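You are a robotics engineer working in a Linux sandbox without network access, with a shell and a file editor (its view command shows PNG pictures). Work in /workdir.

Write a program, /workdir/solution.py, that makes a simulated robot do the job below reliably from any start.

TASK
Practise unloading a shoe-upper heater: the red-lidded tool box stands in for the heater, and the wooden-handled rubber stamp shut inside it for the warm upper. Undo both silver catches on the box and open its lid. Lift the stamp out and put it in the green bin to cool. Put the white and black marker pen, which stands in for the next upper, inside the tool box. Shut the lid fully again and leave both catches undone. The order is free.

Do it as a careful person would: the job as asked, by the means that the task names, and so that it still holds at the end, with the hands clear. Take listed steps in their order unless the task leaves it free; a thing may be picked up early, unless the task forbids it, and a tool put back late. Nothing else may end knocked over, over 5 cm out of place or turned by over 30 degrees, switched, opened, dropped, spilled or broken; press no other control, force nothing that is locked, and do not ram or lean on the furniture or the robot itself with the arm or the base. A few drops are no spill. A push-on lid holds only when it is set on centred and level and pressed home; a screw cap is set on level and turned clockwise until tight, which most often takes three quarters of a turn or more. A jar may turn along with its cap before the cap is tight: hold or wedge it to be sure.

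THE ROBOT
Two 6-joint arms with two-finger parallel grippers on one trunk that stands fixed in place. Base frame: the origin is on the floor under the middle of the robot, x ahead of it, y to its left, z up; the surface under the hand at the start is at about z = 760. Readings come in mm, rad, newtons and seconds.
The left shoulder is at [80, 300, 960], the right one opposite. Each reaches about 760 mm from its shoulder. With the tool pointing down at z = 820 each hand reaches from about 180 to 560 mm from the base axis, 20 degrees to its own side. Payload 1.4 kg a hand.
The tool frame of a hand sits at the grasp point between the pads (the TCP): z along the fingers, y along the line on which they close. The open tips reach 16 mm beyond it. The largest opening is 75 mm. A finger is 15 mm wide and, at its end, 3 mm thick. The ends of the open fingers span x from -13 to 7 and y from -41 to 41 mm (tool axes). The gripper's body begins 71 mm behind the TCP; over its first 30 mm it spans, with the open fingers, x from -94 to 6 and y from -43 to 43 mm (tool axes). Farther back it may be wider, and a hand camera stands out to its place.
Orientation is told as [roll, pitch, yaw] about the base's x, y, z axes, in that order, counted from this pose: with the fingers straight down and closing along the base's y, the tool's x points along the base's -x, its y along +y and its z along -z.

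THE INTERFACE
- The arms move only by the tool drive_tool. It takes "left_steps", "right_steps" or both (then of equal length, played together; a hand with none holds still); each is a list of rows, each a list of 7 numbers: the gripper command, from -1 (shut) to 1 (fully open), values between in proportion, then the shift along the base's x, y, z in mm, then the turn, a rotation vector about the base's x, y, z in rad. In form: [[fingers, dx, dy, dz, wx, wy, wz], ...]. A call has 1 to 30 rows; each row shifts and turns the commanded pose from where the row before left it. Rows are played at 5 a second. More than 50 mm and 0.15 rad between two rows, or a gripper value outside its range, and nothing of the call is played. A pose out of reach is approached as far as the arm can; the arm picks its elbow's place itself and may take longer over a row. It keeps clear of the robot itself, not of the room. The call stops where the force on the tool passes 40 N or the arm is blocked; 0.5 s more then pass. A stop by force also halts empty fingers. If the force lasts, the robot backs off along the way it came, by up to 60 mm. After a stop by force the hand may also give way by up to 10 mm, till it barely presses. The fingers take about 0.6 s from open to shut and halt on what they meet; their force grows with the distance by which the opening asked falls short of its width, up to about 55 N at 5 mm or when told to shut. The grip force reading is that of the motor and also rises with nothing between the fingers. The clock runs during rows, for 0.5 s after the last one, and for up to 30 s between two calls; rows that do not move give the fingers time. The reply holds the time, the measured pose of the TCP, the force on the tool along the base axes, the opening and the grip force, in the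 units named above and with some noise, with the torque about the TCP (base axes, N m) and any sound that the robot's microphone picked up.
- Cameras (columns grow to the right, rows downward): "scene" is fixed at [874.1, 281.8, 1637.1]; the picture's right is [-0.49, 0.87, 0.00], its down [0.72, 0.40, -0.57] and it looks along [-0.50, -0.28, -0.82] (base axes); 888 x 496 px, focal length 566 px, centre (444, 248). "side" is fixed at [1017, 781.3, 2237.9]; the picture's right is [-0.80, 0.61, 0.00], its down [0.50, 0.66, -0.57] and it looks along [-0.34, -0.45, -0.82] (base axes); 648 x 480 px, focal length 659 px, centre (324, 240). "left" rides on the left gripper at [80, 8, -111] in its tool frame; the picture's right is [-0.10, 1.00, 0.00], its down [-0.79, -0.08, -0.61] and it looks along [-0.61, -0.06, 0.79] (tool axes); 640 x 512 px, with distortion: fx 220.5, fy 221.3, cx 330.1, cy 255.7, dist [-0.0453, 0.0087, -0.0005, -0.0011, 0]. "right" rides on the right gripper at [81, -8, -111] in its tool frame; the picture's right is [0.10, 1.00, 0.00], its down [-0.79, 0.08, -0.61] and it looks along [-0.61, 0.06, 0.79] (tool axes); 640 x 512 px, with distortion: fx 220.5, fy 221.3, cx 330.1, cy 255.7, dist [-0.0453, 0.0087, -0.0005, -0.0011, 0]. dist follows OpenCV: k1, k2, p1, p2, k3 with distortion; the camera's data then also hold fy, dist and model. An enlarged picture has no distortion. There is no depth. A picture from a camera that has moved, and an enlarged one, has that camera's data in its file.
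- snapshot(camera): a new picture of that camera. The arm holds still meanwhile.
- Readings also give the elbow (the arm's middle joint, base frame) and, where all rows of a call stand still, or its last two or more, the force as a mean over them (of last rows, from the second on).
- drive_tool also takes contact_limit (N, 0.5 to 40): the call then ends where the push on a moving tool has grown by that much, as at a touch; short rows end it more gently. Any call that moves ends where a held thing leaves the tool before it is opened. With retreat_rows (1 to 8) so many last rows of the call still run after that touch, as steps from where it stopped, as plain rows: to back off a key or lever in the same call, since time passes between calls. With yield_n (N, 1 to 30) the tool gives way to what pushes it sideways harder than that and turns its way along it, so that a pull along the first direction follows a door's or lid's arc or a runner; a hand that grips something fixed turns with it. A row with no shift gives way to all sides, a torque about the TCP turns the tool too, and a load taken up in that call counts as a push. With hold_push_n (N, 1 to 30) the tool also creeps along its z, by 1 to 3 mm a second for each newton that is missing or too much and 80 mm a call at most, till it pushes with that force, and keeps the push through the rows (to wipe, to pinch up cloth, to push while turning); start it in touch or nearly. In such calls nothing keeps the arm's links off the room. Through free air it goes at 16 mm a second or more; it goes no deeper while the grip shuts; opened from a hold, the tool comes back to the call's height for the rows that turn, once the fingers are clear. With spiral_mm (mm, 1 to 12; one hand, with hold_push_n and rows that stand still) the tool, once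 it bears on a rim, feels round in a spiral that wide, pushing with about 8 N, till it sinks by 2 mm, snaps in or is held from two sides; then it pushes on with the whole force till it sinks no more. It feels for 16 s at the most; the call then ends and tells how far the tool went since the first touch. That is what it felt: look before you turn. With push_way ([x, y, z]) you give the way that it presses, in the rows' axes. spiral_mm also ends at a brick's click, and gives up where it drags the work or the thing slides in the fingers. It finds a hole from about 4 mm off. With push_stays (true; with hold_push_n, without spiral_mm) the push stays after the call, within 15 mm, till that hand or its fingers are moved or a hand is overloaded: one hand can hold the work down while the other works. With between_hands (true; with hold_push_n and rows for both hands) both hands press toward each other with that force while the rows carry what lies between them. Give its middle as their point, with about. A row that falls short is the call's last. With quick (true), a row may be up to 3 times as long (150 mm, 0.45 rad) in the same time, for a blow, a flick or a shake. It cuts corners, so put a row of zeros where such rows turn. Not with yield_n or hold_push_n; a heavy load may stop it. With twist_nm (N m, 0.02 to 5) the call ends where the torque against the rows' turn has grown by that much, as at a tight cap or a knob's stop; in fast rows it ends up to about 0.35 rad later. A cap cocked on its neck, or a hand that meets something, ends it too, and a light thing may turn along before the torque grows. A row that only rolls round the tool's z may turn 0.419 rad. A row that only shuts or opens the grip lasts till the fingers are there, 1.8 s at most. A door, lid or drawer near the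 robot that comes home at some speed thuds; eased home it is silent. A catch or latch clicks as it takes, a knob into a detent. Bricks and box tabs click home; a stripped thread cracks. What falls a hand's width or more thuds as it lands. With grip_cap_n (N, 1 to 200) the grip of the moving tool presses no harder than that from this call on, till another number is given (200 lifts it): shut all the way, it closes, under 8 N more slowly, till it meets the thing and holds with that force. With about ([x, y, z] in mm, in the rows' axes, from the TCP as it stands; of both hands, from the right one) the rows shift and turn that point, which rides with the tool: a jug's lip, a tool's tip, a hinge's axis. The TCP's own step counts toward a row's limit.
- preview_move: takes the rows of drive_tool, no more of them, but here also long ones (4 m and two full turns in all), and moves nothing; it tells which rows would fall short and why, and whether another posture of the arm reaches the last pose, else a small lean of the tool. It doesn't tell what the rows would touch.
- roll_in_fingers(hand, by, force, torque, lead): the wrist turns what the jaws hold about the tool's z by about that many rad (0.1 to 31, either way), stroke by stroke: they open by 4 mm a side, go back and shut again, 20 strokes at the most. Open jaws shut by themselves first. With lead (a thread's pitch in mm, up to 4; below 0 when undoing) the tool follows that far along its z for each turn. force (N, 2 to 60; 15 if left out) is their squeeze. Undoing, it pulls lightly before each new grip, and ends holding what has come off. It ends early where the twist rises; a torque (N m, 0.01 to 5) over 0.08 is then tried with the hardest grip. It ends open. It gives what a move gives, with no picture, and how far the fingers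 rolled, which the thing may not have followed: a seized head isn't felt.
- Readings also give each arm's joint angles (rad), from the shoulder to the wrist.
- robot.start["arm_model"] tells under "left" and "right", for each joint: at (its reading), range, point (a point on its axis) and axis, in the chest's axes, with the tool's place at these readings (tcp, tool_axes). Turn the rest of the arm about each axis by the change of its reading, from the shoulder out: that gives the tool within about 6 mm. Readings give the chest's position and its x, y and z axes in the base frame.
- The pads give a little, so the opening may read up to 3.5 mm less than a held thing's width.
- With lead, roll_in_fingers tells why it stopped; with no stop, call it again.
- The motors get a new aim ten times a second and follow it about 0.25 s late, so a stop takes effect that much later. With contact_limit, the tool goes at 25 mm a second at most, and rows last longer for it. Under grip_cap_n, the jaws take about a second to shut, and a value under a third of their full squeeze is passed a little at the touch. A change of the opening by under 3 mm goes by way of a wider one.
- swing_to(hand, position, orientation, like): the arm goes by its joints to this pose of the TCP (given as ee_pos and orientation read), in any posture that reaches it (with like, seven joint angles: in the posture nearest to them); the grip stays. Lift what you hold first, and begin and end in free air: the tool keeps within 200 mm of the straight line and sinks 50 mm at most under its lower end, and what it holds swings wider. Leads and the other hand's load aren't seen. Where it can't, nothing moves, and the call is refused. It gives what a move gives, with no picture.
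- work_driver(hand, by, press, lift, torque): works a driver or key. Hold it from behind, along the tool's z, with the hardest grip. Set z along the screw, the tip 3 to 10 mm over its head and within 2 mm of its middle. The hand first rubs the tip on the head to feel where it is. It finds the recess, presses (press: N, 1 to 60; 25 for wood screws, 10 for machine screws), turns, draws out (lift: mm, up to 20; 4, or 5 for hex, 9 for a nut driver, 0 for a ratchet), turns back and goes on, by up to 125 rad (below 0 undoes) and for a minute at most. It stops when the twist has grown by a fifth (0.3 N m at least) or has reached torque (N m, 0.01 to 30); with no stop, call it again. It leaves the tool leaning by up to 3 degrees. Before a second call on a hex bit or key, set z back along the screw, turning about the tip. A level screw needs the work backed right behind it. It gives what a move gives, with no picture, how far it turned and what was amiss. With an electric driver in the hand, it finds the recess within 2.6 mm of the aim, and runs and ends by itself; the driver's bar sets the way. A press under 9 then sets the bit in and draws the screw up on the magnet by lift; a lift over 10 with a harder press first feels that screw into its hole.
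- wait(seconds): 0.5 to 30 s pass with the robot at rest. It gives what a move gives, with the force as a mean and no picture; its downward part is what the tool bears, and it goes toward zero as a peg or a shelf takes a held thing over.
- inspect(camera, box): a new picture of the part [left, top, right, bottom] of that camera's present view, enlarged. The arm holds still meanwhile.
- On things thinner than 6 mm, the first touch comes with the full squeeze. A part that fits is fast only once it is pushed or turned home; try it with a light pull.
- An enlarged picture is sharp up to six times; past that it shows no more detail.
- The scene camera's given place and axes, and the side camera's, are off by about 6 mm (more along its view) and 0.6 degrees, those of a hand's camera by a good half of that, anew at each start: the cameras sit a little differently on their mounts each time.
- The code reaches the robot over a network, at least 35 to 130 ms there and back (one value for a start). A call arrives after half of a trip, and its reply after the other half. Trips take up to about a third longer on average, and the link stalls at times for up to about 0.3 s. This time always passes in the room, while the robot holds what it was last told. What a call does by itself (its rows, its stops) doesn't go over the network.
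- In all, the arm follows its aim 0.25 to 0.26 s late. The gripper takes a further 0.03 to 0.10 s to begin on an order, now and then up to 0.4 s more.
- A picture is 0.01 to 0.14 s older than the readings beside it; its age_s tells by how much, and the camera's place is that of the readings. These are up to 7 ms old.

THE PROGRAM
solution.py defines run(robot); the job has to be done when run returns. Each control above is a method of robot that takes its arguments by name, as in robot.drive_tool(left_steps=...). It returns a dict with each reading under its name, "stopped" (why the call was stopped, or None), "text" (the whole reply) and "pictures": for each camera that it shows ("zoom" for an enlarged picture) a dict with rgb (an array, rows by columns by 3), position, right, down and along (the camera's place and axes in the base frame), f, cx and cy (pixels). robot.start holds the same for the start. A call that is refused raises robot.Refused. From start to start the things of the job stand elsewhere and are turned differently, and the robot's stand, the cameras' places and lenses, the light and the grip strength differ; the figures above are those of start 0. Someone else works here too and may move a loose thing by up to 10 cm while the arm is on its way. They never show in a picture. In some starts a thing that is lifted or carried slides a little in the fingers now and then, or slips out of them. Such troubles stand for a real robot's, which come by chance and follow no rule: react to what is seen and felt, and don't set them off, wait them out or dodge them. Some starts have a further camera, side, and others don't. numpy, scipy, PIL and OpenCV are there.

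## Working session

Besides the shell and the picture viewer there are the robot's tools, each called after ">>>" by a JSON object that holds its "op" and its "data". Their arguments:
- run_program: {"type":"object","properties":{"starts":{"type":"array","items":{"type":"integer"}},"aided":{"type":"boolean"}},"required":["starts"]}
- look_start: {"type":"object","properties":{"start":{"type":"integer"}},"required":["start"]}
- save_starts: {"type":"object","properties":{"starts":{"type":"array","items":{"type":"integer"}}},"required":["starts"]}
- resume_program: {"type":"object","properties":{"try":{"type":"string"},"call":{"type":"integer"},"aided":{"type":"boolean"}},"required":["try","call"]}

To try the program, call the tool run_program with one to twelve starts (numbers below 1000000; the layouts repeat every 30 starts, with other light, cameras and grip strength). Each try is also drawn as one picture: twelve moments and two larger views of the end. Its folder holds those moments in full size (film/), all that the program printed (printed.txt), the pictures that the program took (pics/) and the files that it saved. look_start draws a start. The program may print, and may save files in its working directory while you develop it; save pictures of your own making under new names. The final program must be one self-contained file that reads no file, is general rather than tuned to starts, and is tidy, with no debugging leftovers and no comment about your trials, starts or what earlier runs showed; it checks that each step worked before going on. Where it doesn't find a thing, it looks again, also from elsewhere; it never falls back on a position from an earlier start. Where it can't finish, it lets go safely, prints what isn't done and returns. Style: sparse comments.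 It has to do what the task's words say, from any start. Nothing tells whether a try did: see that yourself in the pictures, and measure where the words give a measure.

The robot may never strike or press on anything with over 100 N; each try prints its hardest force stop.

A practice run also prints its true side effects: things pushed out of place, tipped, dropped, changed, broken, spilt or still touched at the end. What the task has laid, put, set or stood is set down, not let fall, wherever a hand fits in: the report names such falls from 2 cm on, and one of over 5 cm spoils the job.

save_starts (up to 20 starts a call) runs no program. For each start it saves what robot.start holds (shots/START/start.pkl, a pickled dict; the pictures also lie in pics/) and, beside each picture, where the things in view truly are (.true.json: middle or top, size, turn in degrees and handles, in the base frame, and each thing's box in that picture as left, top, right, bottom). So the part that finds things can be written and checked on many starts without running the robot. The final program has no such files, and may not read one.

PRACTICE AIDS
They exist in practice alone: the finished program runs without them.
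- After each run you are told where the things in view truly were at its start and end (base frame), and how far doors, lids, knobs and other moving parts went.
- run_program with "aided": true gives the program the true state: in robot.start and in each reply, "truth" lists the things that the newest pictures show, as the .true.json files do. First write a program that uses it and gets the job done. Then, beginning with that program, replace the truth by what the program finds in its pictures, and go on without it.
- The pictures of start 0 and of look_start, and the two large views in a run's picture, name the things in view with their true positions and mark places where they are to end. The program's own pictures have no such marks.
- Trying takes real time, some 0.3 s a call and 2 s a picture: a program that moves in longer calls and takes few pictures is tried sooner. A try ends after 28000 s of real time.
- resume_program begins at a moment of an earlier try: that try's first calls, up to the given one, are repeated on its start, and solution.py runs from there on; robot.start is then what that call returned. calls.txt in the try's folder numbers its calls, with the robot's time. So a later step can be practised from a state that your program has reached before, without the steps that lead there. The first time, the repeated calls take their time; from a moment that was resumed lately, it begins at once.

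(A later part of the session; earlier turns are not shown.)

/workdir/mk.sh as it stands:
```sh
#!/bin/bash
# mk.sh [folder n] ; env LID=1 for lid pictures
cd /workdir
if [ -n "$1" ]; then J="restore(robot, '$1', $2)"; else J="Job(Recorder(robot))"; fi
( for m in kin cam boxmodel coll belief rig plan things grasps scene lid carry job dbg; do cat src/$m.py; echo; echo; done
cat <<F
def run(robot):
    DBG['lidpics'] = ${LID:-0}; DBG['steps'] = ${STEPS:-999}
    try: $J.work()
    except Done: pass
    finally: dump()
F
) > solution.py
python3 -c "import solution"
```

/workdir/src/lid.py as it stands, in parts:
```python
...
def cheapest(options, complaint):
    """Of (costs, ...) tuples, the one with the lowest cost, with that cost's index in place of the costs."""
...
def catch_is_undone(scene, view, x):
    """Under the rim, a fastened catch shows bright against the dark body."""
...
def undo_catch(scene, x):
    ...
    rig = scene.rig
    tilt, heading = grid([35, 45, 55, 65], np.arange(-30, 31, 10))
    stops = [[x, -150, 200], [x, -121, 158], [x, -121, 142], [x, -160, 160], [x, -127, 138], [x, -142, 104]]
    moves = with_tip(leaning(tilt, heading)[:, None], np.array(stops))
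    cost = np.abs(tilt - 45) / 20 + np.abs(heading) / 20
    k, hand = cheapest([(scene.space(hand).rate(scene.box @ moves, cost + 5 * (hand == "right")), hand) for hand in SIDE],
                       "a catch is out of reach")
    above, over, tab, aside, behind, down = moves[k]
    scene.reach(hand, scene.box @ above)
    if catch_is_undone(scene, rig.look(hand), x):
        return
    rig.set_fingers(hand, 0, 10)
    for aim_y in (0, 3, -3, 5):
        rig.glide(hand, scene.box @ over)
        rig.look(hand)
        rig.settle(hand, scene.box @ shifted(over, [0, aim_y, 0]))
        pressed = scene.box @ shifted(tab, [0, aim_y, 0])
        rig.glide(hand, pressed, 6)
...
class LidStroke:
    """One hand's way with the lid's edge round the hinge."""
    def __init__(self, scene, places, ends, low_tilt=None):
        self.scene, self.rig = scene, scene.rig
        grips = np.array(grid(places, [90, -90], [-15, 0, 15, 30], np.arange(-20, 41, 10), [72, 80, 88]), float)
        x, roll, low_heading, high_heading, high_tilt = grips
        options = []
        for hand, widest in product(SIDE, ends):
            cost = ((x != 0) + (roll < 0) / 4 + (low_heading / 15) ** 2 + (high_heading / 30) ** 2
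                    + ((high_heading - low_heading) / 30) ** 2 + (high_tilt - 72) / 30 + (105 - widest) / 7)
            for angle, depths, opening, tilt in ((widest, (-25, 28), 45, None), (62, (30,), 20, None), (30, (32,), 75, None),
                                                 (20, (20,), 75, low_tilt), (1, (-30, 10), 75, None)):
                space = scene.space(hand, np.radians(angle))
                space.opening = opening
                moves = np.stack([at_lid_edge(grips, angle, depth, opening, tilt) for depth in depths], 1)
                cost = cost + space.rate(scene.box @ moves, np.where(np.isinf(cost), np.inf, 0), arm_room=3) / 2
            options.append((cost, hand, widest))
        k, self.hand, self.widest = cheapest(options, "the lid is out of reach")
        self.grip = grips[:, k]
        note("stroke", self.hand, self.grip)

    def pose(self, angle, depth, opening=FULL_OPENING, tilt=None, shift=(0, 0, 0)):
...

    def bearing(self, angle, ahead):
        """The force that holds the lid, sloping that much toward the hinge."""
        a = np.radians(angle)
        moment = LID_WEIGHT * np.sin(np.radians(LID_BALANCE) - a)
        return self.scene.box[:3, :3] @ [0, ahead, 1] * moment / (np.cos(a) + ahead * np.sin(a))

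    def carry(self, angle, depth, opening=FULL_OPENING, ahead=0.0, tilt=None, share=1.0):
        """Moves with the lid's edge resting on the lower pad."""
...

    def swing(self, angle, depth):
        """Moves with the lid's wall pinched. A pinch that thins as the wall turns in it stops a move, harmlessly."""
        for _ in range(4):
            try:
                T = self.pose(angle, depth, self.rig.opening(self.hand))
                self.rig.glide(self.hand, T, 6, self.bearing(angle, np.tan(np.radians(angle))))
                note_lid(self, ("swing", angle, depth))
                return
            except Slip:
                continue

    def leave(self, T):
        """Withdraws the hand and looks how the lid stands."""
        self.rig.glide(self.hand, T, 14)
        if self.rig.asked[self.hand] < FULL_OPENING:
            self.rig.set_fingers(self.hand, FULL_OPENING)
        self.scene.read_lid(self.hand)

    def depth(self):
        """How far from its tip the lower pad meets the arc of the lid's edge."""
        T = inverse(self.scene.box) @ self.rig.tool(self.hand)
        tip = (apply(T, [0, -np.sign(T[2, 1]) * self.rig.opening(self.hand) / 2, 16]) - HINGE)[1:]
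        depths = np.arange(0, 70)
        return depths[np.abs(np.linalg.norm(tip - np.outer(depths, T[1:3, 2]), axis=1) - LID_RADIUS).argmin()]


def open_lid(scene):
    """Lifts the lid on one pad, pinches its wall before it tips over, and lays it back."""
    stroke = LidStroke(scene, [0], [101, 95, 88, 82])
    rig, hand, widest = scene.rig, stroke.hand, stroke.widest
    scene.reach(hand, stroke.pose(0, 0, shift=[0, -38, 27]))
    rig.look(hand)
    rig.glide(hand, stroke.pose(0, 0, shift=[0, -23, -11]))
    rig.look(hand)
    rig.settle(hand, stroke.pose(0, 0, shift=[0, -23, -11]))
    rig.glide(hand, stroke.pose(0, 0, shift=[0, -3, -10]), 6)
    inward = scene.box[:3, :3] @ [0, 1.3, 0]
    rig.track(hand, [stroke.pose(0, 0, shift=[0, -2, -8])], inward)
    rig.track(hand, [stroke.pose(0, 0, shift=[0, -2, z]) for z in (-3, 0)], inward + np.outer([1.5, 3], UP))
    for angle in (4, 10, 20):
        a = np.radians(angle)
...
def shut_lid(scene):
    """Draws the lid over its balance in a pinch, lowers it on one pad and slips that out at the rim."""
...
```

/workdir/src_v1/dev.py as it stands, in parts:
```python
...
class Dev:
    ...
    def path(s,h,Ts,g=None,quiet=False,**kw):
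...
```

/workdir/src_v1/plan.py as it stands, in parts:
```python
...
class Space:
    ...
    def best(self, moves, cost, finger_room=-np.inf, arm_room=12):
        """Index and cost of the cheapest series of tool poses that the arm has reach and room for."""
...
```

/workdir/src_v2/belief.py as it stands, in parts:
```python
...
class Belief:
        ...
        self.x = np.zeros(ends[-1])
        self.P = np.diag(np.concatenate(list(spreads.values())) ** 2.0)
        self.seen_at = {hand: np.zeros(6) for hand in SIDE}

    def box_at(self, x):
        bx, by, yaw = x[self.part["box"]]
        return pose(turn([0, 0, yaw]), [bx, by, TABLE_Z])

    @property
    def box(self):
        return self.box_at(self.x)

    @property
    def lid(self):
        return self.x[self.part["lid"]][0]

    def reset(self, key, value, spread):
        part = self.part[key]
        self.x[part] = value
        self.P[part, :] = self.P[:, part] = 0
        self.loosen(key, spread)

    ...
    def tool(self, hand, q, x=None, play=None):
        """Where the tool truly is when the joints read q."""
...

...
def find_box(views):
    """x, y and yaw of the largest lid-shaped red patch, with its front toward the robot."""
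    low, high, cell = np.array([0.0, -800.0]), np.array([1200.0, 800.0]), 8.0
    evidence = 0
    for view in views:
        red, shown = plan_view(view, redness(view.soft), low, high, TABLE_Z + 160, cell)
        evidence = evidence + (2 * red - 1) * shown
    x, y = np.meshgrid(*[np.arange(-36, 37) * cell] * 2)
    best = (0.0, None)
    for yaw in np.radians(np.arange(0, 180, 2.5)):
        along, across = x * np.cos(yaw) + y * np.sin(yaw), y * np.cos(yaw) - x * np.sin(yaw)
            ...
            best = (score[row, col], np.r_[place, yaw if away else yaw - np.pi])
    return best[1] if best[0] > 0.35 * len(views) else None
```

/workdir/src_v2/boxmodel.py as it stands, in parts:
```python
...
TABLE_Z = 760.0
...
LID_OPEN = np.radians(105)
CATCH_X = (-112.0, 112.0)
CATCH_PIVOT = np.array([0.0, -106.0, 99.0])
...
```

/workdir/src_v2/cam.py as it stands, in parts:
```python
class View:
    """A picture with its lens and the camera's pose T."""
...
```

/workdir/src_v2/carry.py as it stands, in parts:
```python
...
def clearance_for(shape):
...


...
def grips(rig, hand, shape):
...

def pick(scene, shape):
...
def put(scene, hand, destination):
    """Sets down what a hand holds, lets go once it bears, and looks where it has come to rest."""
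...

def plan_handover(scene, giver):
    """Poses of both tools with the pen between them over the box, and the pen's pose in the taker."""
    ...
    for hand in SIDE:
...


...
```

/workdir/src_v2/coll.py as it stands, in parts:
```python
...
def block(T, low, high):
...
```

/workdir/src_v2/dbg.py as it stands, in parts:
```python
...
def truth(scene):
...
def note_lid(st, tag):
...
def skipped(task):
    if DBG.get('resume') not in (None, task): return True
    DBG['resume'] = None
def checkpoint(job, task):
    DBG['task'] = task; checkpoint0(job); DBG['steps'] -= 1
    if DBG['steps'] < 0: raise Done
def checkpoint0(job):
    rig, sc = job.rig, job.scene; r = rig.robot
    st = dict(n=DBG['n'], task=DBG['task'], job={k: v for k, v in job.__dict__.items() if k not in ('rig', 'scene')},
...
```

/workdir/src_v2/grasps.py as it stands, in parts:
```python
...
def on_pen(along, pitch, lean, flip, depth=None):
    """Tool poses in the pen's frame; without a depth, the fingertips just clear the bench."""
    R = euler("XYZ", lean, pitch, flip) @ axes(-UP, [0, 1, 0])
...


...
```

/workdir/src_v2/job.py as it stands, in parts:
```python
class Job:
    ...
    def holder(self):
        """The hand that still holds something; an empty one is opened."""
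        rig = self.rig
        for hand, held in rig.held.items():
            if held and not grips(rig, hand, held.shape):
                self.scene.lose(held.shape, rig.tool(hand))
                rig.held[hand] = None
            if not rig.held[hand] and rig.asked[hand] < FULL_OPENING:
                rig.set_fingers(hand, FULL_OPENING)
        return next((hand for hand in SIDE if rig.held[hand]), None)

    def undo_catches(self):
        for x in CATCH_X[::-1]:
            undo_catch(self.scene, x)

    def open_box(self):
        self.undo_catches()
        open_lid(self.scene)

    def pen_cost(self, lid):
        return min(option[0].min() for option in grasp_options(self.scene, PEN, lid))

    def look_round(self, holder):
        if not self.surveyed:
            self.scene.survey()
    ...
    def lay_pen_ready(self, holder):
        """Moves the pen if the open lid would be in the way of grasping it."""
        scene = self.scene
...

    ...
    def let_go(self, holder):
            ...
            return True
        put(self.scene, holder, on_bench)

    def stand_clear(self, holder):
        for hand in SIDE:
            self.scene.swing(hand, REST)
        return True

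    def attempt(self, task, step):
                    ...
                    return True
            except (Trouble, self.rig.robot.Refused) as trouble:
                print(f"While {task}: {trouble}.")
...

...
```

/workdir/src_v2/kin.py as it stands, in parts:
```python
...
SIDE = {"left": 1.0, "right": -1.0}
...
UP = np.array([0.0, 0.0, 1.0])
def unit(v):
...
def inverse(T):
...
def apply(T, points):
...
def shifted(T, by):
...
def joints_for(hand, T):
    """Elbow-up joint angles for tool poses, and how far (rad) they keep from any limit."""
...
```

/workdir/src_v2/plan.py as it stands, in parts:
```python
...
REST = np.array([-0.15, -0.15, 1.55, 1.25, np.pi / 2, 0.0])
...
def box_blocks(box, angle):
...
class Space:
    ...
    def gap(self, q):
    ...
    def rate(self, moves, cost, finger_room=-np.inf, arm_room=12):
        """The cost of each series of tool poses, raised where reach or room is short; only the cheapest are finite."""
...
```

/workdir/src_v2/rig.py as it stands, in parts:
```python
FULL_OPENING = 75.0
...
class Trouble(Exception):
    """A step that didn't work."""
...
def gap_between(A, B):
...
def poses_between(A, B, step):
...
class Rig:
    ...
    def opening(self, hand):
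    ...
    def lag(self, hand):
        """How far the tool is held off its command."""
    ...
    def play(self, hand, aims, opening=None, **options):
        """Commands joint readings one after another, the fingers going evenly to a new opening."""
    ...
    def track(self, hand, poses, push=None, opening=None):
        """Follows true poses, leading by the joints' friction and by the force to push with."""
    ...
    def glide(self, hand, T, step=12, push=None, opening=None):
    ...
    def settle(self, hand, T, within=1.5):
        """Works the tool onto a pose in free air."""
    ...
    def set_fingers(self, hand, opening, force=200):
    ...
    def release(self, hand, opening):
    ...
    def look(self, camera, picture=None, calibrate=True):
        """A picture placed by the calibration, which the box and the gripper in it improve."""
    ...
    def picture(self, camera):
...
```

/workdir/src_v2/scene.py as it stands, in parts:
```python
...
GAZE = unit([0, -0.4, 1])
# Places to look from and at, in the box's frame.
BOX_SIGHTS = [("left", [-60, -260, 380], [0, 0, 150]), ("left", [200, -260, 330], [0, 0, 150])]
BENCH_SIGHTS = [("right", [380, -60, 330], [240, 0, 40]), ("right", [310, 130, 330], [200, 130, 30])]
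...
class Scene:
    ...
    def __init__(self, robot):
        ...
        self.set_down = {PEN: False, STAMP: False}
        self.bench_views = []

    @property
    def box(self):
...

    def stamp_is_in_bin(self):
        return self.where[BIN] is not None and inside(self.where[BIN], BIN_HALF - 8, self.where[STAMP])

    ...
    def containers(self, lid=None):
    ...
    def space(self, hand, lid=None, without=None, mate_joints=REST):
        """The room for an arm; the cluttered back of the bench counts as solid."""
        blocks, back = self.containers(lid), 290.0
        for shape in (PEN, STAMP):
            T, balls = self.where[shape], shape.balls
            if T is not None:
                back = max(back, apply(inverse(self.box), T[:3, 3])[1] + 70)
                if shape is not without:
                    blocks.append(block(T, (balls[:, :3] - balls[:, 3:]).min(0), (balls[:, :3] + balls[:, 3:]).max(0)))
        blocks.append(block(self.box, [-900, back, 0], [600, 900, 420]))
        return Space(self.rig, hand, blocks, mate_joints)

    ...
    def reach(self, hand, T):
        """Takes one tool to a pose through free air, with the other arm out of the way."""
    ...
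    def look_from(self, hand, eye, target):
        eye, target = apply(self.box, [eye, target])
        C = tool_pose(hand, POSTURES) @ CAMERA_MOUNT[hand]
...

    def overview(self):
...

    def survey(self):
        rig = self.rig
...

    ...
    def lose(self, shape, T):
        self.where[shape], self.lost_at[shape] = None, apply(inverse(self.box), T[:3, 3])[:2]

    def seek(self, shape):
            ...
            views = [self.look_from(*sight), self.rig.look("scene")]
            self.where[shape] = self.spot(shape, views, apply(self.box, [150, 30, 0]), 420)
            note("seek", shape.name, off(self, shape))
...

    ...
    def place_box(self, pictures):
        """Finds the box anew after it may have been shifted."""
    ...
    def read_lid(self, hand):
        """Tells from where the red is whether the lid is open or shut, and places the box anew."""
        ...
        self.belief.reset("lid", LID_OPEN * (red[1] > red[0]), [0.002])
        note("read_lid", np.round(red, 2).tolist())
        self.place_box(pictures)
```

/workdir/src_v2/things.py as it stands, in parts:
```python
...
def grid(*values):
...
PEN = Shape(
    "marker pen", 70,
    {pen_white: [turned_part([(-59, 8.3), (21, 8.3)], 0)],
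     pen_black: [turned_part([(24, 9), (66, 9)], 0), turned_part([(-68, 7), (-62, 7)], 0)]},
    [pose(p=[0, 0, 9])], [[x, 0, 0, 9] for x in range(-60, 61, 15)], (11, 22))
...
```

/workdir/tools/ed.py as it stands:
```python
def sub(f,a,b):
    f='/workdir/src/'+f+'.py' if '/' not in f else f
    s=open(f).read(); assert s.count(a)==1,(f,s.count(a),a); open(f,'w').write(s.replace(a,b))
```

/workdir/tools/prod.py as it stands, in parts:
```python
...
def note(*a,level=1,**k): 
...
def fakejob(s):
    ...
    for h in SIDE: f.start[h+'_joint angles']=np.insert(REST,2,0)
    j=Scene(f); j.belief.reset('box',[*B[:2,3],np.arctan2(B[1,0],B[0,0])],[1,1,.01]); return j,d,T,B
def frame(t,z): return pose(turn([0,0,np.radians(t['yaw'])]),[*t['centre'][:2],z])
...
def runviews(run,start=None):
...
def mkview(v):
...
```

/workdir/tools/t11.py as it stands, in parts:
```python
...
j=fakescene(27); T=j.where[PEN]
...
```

View /workdir/v/a.png

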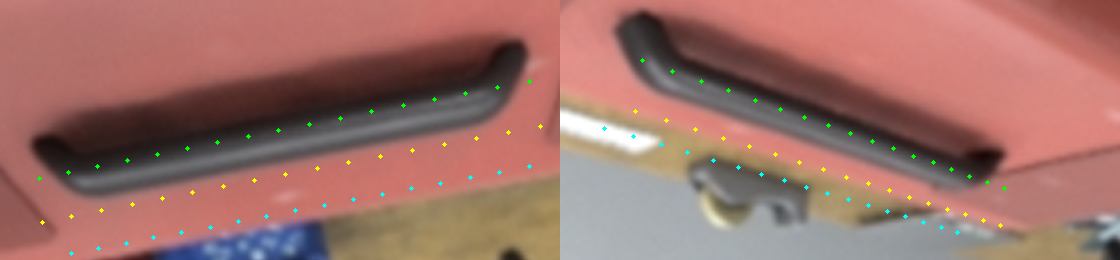

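```bash
cd /workdir && sed -i 's/on_pen(/on_bar(/g' src/*.py tools/t11.py && cat > /tmp/e.py <<'E'
import sys; sys.path.insert(0,'/workdir/tools')
from ed import sub
sub('grasps','''"""Tool poses in the pen's frame; without a depth, the fingertips just clear the bench."""''',
 '''"""Tool poses on a bar along x; without a depth, the fingertips end 8 mm below its axis."""''')
sub('belief','''    return best[1] if best[0] > 0.35 * len(views) else None''','''    return best[1] if best[0] > 0.35 else None''')
sub('scene','''        self.bench_views = []

''','''        self.home, self.bench_views = None, []

''')
sub('scene','''        blocks, back = self.containers(lid), 290.0
''','''        blocks, back = self.containers(lid), 290.0
        if lid and self.box_is_aside and not self.lid_is_open:
            blocks += box_blocks(self.home, lid)
''')
sub('scene','''apply(inverse(self.box), T[:3, 3])[1] + 70)''','''apply(inverse(self.home), T[:3, 3])[1] + 70)''')
sub('scene','''block(self.box, [-900, back, 0]''','''block(self.home, [-900, back, 0]''')
sub('scene','''apply(self.box, [eye, target])''','''apply(self.home, [eye, target])''')
sub('scene','''# Places to look from and at, in the box's frame.''','''# Places to look from and at, in the frame of the box as it was found.''')
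sub('scene','''    def stamp_is_in_bin(self):''','''    @property
    def box_is_aside(self):
        shift, angle = gap_between(self.box, self.home)
        return shift > 28 or angle > 0.2

    def stamp_is_in_bin(self):''')
sub('scene','''        rig = self.rig
        pictures = rig.robot.start["pictures"]
        place = find_box([View(pictures[camera]) for camera in rig.fixed_cameras])
        if place is None:
            raise Trouble("the tool box can't be seen")
        self.belief.reset("box", place, [15, 15, 0.06])
        for camera in rig.fixed_cameras + list(SIDE):
            rig.look(camera, pictures[camera])
        self.bench_views = [self.look_from(*sight) for sight in BENCH_SIGHTS]
        for sight in BOX_SIGHTS:
            self.look_from(*sight)
        self.bench_views += self.overview()
''','''        rig = self.rig
        place = find_box([View(rig.picture(camera)) for camera in rig.fixed_cameras])
        if place is None:
            for hand in SIDE:
                rig.glide(hand, shifted(rig.tool(hand), (TABLE_Z + 260 - rig.tool(hand)[2, 3]) * UP), 25)
                rig.play(hand, [REST])
            place = find_box([View(rig.picture(camera)) for camera in rig.fixed_cameras + list(SIDE)])
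        if place is None:
            raise Trouble("the tool box can't be seen")
        self.take_box_at(place)
        self.bench_views = [self.look_from(*sight) for sight in BENCH_SIGHTS]
        for sight in BOX_SIGHTS:
            self.look_from(*sight)
        self.bench_views += self.overview()
        self.home = self.box
''')
sub('scene','''    def survey(self):''','''    def take_box_at(self, place):
        self.belief.reset("box", place, [15, 15, 0.06])
        for camera in self.rig.fixed_cameras + list(SIDE):
            self.rig.look(camera)
        self.home = self.box

    def come_to_box(self, hand, T):
        """Takes a tool near the shut box, makes sure that this still stands there, and gives the hand's view."""
        self.reach(hand, T)
        place = find_box([self.rig.look(camera, calibrate=False) for camera in self.rig.fixed_cameras])
        note("come_to_box", place is not None and place[:2] - self.box[:2, 3])
        if place is not None and np.linalg.norm(place[:2] - self.box[:2, 3]) > 35:
            self.take_box_at(place)
            raise Trouble("the tool box is no longer where it was")
        return self.rig.look(hand)

    def survey(self):''')
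sub('scene','''apply(self.box, [150, 30, 0]), 420)''','''apply(self.home, [150, 30, 0]), 420)''')
sub('scene','''None, apply(inverse(self.box), T[:3, 3])[:2]''','''None, apply(inverse(self.home), T[:3, 3])[:2]''')
sub('scene','''        note("read_lid", np.round(red, 2).tolist())
        self.place_box(pictures)''','''        note("read_lid", np.round(red, 2).tolist())
        self.place_box(pictures)

    def lid_is_ajar(self):
        """Measures the angle of the lowered lid."""
        self.belief.reset("lid", 0, [0.05])
        self.look_from(*BOX_SIGHTS[1])
        self.overview()
        angle = self.belief.lid
        note("ajar", np.degrees(angle).round(2))
        self.belief.reset("lid", 0, [0.002])
        return angle > np.radians(2.5)''')
sub('lid','''    scene.reach(hand, scene.box @ above)
    if catch_is_undone(scene, rig.look(hand), x):''','''    if catch_is_undone(scene, scene.come_to_box(hand, scene.box @ above), x):''')
sub('lid','''    scene.reach(hand, stroke.pose(0, 0, shift=[0, -38, 27]))
    rig.look(hand)
''','''    scene.come_to_box(hand, stroke.pose(0, 0, shift=[0, -38, 27]))
''')
sub('boxmodel','''CATCH_X =''','''HANDLE = np.array([0.0, 0.0, 196.0])
CATCH_X =''')
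open('/workdir/src/carry.py','a').write('''

def slide_box(scene, goal):
    """Slides the shut box over the bench by its handle."""
    rig = scene.rig
    along, pitch, lean, flip = grid([-45, 0, 45], np.arange(-50, 51, 10), np.arange(-30, 31, 10), [0, 180])
    grasps = shifted(on_bar(along, pitch, lean, flip), HANDLE)
    moves = np.stack([box @ shifted(grasps, height * UP) for box in (scene.box, goal) for height in (0, 45)], 1)
    cost = np.abs(along) / 60 + (pitch / 40) ** 2 + (lean / 10) ** 2
    k, hand = cheapest([(scene.space(hand).rate(moves, cost), hand) for hand in SIDE], "the box's handle is out of reach")
    grasp, above = grasps[k], shifted(grasps[k], 45 * UP)
    note("slide", hand, along[k], pitch[k], lean[k], flip[k])
    scene.come_to_box(hand, scene.box @ above)
    rig.glide(hand, scene.box @ grasp)
    rig.settle(hand, scene.box @ grasp, 2)
    rig.set_fingers(hand, 0, 20)
    in_tool = inverse(rig.tool(hand)) @ scene.box
    note("handle", rig.opening(hand), rig.lag(hand))
    for force in (2.5, 4, 6):
        way = (goal - rig.tool(hand) @ in_tool)[:3, 3] * [1, 1, 0]
        if np.linalg.norm(way) < 8 or rig.opening(hand) < 10:
            break
        rig.glide(hand, goal @ inverse(in_tool), 8, force * unit(way))
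        note("slid", rig.opening(hand), rig.lag(hand), (goal - rig.tool(hand) @ in_tool)[:3, 3])
    box = rig.tool(hand) @ in_tool @ pose(p=HANDLE)
    scene.belief.reset("box", [*box[:2, 3], np.arctan2(box[1, 0], box[0, 0])], [8, 8, 0.04])
    rig.track(hand, [rig.tool(hand)])
    rig.release(hand, FULL_OPENING)
    rig.glide(hand, shifted(rig.tool(hand), 45 * UP))
    scene.read_lid(hand)
    if gap_between(scene.box, goal)[0] > 20:
        raise Trouble("the tool box didn't slide as meant")
''')
sub('job','''    def undo_catches(self):
''','''    def undo_catches(self):
        if self.scene.box_is_aside:
            slide_box(self.scene, self.scene.home)
''')
sub('job','''        """Moves the pen if the open lid would be in the way of grasping it."""''','''        """Moves the pen if the open lid would be in the way of grasping it; for that the box may have to go aside."""''')
sub('job','''            return True
        else:
            pick(scene, PEN)

    def unload''','''            return True
        elif np.isinf(self.pen_cost(0)) and not scene.box_is_aside:
            slide_box(scene, scene.home @ pose(p=[-88, -10, 0]))
        else:
            pick(scene, PEN)

    def unload''')
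sub('job','''        self.undo_catches()
        return True

    def let_go''','''        self.undo_catches()
        if self.scene.lid_is_ajar():
            open_lid(self.scene)
            shut_lid(self.scene)
            raise Trouble("the lid stood ajar")
        return True

    def let_go''')
sub('/workdir/tools/prod.py',"[1,1,.01]); return j,d,T,B","[1,1,.01]); j.home=j.box; return j,d,T,B")
E
python3 /tmp/e.py && ./mk.sh && cd tools && cat > t14.py <<'E'
from prod import *
for r in ['32.6','32.7','32.9','32.10','32.11','32.12','32.13','32.14','27.4','27.5']:
    V=[v for v in runviews(r) if v['camera']=='scene' and abs(v['lid'])<.05]; out=[]
    for v in V:
        p=find_box([mkview(v)]); out.append(None if p is None else int(np.linalg.norm(p[:2]-v['box'][:2,3])))
    print(r,out)
E
python3 t14.py
```

```text
32.6 [17, 12, 26, 29, 229, 9]
32.7 [1, 5, 179, 1]
32.9 [6, 5, 213, 2]
32.10 [6, 6, 6, 6, 6, 6, 6, 201, 2]
32.11 [9, 6, 213, 8]
32.12 [0, 1, 166, 1]
32.13 [10, 10, 10, 10, 10, 10, 11, 156, 6]
32.14 [2, 5, 198, 4]
27.4 [8, 1, 318, 0]
27.5 [6, 2, 201, 28, 4]
```

```bash
cd /workdir && for s in 6 9 10 11 12 13; do echo -- $s; ./nn 32.$s 150 | grep -E "half|carry', (2|1.2),|down tip|thud|read_lid" | cut -c1-110; done
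```

```text
-- 6
208 half 20.70674836944455 box [543 95.6] -135.3 true [540 97] -135.0 [80.0, 80.0, 21.6]
211 @ ('carry', 2, 5) tip [2.5 -96.4 132.8] depth 6 a 3.0 lag [-2.7 -10.1] 75.0 
212 @ ('carry', 2, -7) tip [2.5 -108.1 132.8] depth 0 a 2.4 lag [-1.1 -14.1] 75.0 
213 heard thud
213 @ down tip [3 -110.4 114.6] depth 0 a -2.5 lag [0.4 5.4] 75.0 
217 read_lid [0.96, 0.1]
-- 9
176 half 21.541938391773712 box [585 60.1] -135.0 true [572 62] -135.0 [80.0, 80.0, 22.8]
179 @ ('carry', 2, 5) tip [1.3 -95.1 137.1] depth 7 a 4.3 lag [-5.2 -16.5] 74.9 
180 @ ('carry', 2, -7) tip [3.2 -108.8 129.9] depth 0 a 1.6 lag [-5.3 -24.9] 74.9 
181 heard thud
181 @ down tip [3.7 -111.1 111.5] depth 0 a -3.3 lag [2.5 4.9] 74.9 
185 read_lid [0.96, 0.03]
-- 10
200 half 20.220936578410168 box [576.2 133.1] -135.0 true [571 134] -135.0 [80.0, 80.0, 20.5]
203 @ ('carry', 2, 5) tip [0.4 -97.2 132.9] depth 5 a 2.9 lag [-2.9 -9.5] 75.1 
204 @ ('carry', 2, -7) tip [1.2 -110.4 127.2] depth 0 a 0.8 lag [-2.8 -19.8] 75.1 
205 @ down tip [0.8 -110.2 112.1] depth 0 a -3.2 lag [-1 3.5] 75.1 
209 read_lid [0.95, 0.02]
-- 11
193 half 20.497061709299977 box [526.5 30.1] -134.3 true [533.7 30.6] -134.0 [80.0, 80.0, 21.3]
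196 @ ('carry', 2, 5) tip [1 -93 136.7] depth 9 a 4.3 lag [-0.7 -9.9] 75.0 
197 @ ('carry', 2, -7) tip [0.8 -107.2 131.9] depth 0 a 2.1 lag [-0.5 -17.6] 75.0 
198 heard thud
198 @ down tip [0 -108.1 119.6] depth 0 a -1.2 lag [2.1 10.8] 74.4 
202 read_lid [0.96, 0.04]
-- 12
167 half 21.413326976625655 box [534.9 102.7] -134.6 true [531.7 101.6] -134.0 [80.0, 80.0, 21.8]
170 @ ('carry', 2, 5) tip [-0.4 -96.1 134.1] depth 6 a 3.3 lag [-2.2 -8.6] 74.9 
171 @ ('carry', 2, -7) tip [-0 -107.3 133.2] depth 0 a 2.5 lag [-0.1 -13.3] 74.9 
172 heard thud
172 @ down tip [-0.5 -109.6 115.4] depth 0 a -2.3 lag [1.3 5.5] 74.4 
176 read_lid [0.97, 0.01]
-- 13
194 half 20.787713345038544 box [492.5 73.9] -134.5 true [495.7 68.6] -134.0 [80.0, 80.0, 21.8]
197 @ ('carry', 2, 5) tip [1.6 -96 133.3] depth 6 a 3.1 lag [-2 -9.4] 74.9 
198 @ ('carry', 2, -7) tip [1.6 -108 132.6] depth 0 a 2.3 lag [-0.7 -13.4] 74.9 
199 heard thud
199 @ down tip [2.1 -109.9 113.4] depth 0 a -2.8 lag [1.1 3.2] 74.9 
203 read_lid [0.96, 0.02]
```

```bash
cd /workdir && python3 - <<'E'
import sys; sys.path.insert(0,'/workdir/tools')
from ed import sub
s=open('src/lid.py').read()
a=s.index('    def leave(self, T):'); b=s.index('    def depth(self):')
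s=s[:a]+s[b:]
a=s.index('\n\ndef open_lid(scene):')
s=s[:a]+'''
    def lift(self):
        """Raises the lid by its lip and slips the lower pad in under its edge."""
        rig, hand = self.rig, self.hand
        rig.glide(hand, self.pose(0, 0, shift=[0, -23, -11]))
        rig.look(hand)
        rig.settle(hand, self.pose(0, 0, shift=[0, -23, -11]))
        rig.glide(hand, self.pose(0, 0, shift=[0, -3, -10]), 6)
        inward = self.scene.box[:3, :3] @ [0, 1.3, 0]
        rig.track(hand, [self.pose(0, 0, shift=[0, -2, -8])], inward)
        rig.track(hand, [self.pose(0, 0, shift=[0, -2, z]) for z in (-3, 0)], inward + np.outer([1.5, 3], UP))
        for angle in (4, 10, 20):
            a = np.radians(angle)
            push = self.bearing(angle, np.tan(a)) + inward * np.cos(a) - 1.3 * UP * np.sin(a)
            rig.glide(hand, self.pose(angle, -1), 10, push)
            note_lid(self, ("lift", angle))
            if not -22 < (rig.tool(hand) - self.pose(angle, -1))[2, 3] < 11:
                rig.glide(hand, self.pose(0, 0, shift=[0, -45, 3.6 * angle - 14]), 15)
                raise Trouble("the lid doesn't come up with the finger")
        self.carry(32, 14, ahead=0.5)
        depth = self.depth()
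        if depth < 9:
            for angle in (20, 10, 4, 2):
                self.carry(angle, depth, ahead=np.tan(np.radians(angle)) + 0.2)
            self.ease_home(2, depth - 4)
            raise Trouble("the finger doesn't get past the lid's lip")

    def lay_back(self):
        """Pinches the lid's wall before it tips over, and takes it to its stop."""
        rig, hand, widest = self.rig, self.hand, self.widest
        for angle, opening, ahead in ((44, 58, 0.3), (54, 40, 0.1), (62, 24, 0)):
            self.carry(angle, np.clip(self.depth() + 2, 20, 40), opening, ahead)
        depth = np.clip(self.depth(), 26, 42)
        self.pinch(9)
        for angle in (72, 80, (80 + widest) / 2, widest):
            self.swing(angle, np.interp(angle, [80, 100], [depth, 28]))
        rig.set_fingers(hand, 50)
        rig.glide(hand, self.pose(widest, -50, 35), 20)

    def draw_over(self):
        """Pinches the open lid's wall and draws it over its balance."""
        rig, hand = self.rig, self.hand
        rig.look(hand)
        rig.set_fingers(hand, 45)
        rig.settle(hand, self.astride(-35), 3)
        rig.glide(hand, self.astride(25))
        self.pinch(25)
        for angle in (100, 94, 86):
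            self.swing(angle, 23)
        self.pinch(10)
        for angle in (75, 64, 56, 50):
            self.swing(angle, 23)
        rig.track(hand, [rig.tool(hand)], self.bearing(45, 0))
        rig.set_fingers(hand, FULL_OPENING)
        note_lid(self, "loose")

    def lower(self):
        """Lets the lid down on the lower pad, which only slides under the edge while it is steep."""
        scene = self.scene
        for angle, tilt in ((30, 75), (22, 56)):
            self.carry(angle, np.clip(self.depth(), 25, 65), tilt=tilt)
        self.carry(20, 24, tilt=55, ahead=0.2)
        scene.belief.reset("lid", np.radians(20), [0.05])
        scene.place_box({camera: self.rig.picture(camera) for camera in ("scene", self.hand)})
        note("half", np.degrees(scene.belief.lid), truth(scene))
        ajar = 2 if self.at_lip else 1.2
        for angle, depth, tilt in ((14, 12, 58), (6, 8, 65), (ajar, 5, 70)):
            self.carry(angle, depth, tilt=tilt)
        self.ease_home(ajar, -7)

    def ease_home(self, ajar, depth):
        """Draws the pad out, bit by bit, until it can sink past the rim."""
        rig, hand = self.rig, self.hand
        for out in (0, 7, 15, 25):
            self.carry(ajar, depth - out, tilt=70, share=0.8)
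            way = poses_between(rig.tool(hand), self.pose(0, depth - out + 1, tilt=70, shift=-9 * UP), 1.3)
            rig.track(hand, way, np.linspace(0.8 * self.bearing(ajar, 0), -0.7 * UP, len(way)))
            note_lid(self, "down")
            if rig.tool(hand)[2, 3] < way[-1, 2, 3] + 6:
                break
        rig.glide(hand, self.pose(0, -50))

    def leave(self):
        """Withdraws the hand if it is still at the lid, and looks how that stands."""
        rig, hand = self.rig, self.hand
        if self.depth():
            rig.set_fingers(hand, max(rig.asked[hand], 40))
            rig.glide(hand, rig.tool(hand) @ pose(p=-(self.depth() + 40) * UP))
        rig.set_fingers(hand, FULL_OPENING)
        self.scene.read_lid(hand)


def open_lid(scene):
    stroke = LidStroke(scene, [0], [101, 95, 88, 82])
    scene.come_to_box(stroke.hand, stroke.pose(0, 0, shift=[0, -38, 27]))
    try:
        stroke.lift()
        stroke.lay_back()
    finally:
        stroke.leave()
    if not scene.lid_is_open:
        raise Trouble("the lid didn't open")


def shut_lid(scene):
    stroke = LidStroke(scene, [0, 20, -20, 65, -65, 155, -155], [105], 55)
    scene.reach(stroke.hand, stroke.astride(-35))
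    try:
        stroke.draw_over()
        stroke.lower()
    finally:
        stroke.leave()
    if scene.lid_is_open:
        raise Trouble("the lid didn't shut")
'''
open('src/lid.py','w').write(s)
sub('lid','''        self.grip = grips[:, k]
''','''        self.grip, self.at_lip = grips[:, k], abs(x[k]) < 35
''')
sub('lid','''    def bearing(self''','''    def astride(self, depth):
        return self.pose(105, depth, 45, shift=[0, 0, -14 if self.at_lip else -18.5])

    def bearing(self''')
sub('lid','''    def swing(self, angle, depth):''','''    def pinch(self, force):
        self.rig.set_fingers(self.hand, 0, force)
        note_lid(self, "pinch")
        if self.rig.opening(self.hand) < 0.5:
            raise Trouble("the fingers don't hold the lid")

    def swing(self, angle, depth):''')
sub('scene','''        place = find_box([self.rig.look(camera, calibrate=False) for camera in self.rig.fixed_cameras])
        note("come_to_box", place is not None and place[:2] - self.box[:2, 3])
        if place is not None and np.linalg.norm(place[:2] - self.box[:2, 3]) > 35:
            self.take_box_at(place)
            raise Trouble("the tool box is no longer where it was")
        return self.rig.look(hand)''','''        place = find_box([self.rig.look(camera, calibrate=False) for camera in self.rig.fixed_cameras])
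        shift = 0 if place is None else np.linalg.norm(place[:2] - self.box[:2, 3])
        view = self.rig.look(hand, calibrate=shift < 50)
        note("come_to_box", round(shift), view.fitted)
        if shift > 30 and not view.fitted and not self.overview()[0].fitted:
            self.take_box_at(place)
            raise Trouble("the tool box is no longer where it was")
        return view''')
E
for d in runs/027_* runs/03[012]_*; do echo -n "${d##*/}: "; grep -E "@ pinch|@ \('swing', (86|101|95|88|82|50)," $d/notes.txt | sed -E 's/.*@ (\(.swing., )?([a-z0-9]+).*\] ([0-9.]+) .*/\2:\3/' | tr '\n' ' '; echo; done
```

```text
027_start2: pinch:17.3 101:8.4 pinch:10.6 86:10.7 50:17.3 
027_start3: pinch:15.6 101:8.2 pinch:14.1 86:11.2 50:17.5 
027_start4: pinch:14.0 101:12.3 pinch:17.5 86:11.8 50:15.5 
027_start5: pinch:14.0 95:13.3 pinch:14.6 86:13.5 50:19.9 
027_start7: pinch:11.5 95:14.5 pinch:11.4 86:5.1 50:15.5 
027_start8: pinch:14.2 101:13.0 pinch:14.1 86:10.8 50:17.7 
030_start2: pinch:10.2 86:11.0 50:17.2 
031_start5: pinch:14.3 86:13.9 50:20.0 
032_start10: pinch:13.8 101:9.8 pinch:14.0 86:11.3 50:16.1 
032_start11: pinch:12.7 101:12.9 pinch:13.5 86:11.3 50:15.8 
032_start12: pinch:10.4 101:10.0 pinch:10.6 86:10.8 50:18.0 
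032_start13: pinch:13.4 101:8.7 pinch:10.7 86:10.5 50:18.7 
032_start14: pinch:14.3 95:13.7 pinch:4.2 86:3.9 50:17.4 
032_start6: pinch:0.0 101:0.0 pinch:11.3 101:10.7 pinch:13.8 86:11.1 50:16.6 
032_start7: pinch:13.9 95:13.1 pinch:4.6 86:3.8 50:17.0 
032_start9: pinch:12.9 101:12.6 pinch:17.1 86:11.9 50:14.3 
```

```bash
cd /workdir && python3 - <<'E'
import sys; sys.path.insert(0,'/workdir/tools')
from ed import sub
sub('carry','''def plan_handover(scene, giver):''','''def put_below(scene, hand):
    """Lowers what a hand holds onto whatever is under it."""
    rig, shape = scene.rig, scene.rig.held[hand].shape
    way = shifted(rig.tool(hand), np.outer(np.arange(0, 600, 3), -UP))
    q, slack = joints_for(hand, way)
    lowest = way[((slack > 0) & (scene.space(hand).gap(q) > 0)).argmin()]
    rig.glide(hand, lowest, 8)
    rig.release(hand, clearance_for(shape))
    scene.lose(shape, lowest)
    rig.glide(hand, way[0])


def plan_handover(scene, giver):''')
sub('job','''        put(self.scene, holder, on_bench)

    def stand_clear''','''        try:
            put(self.scene, holder, on_bench)
        except Trouble:
            if self.holder():
                put_below(self.scene, holder)

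    def stand_clear''')
sub('job','''(Trouble, self.rig.robot.Refused)''','''(Trouble, ValueError, self.rig.robot.Refused)''')
E
./mk.sh
```

```text
(no output)
```

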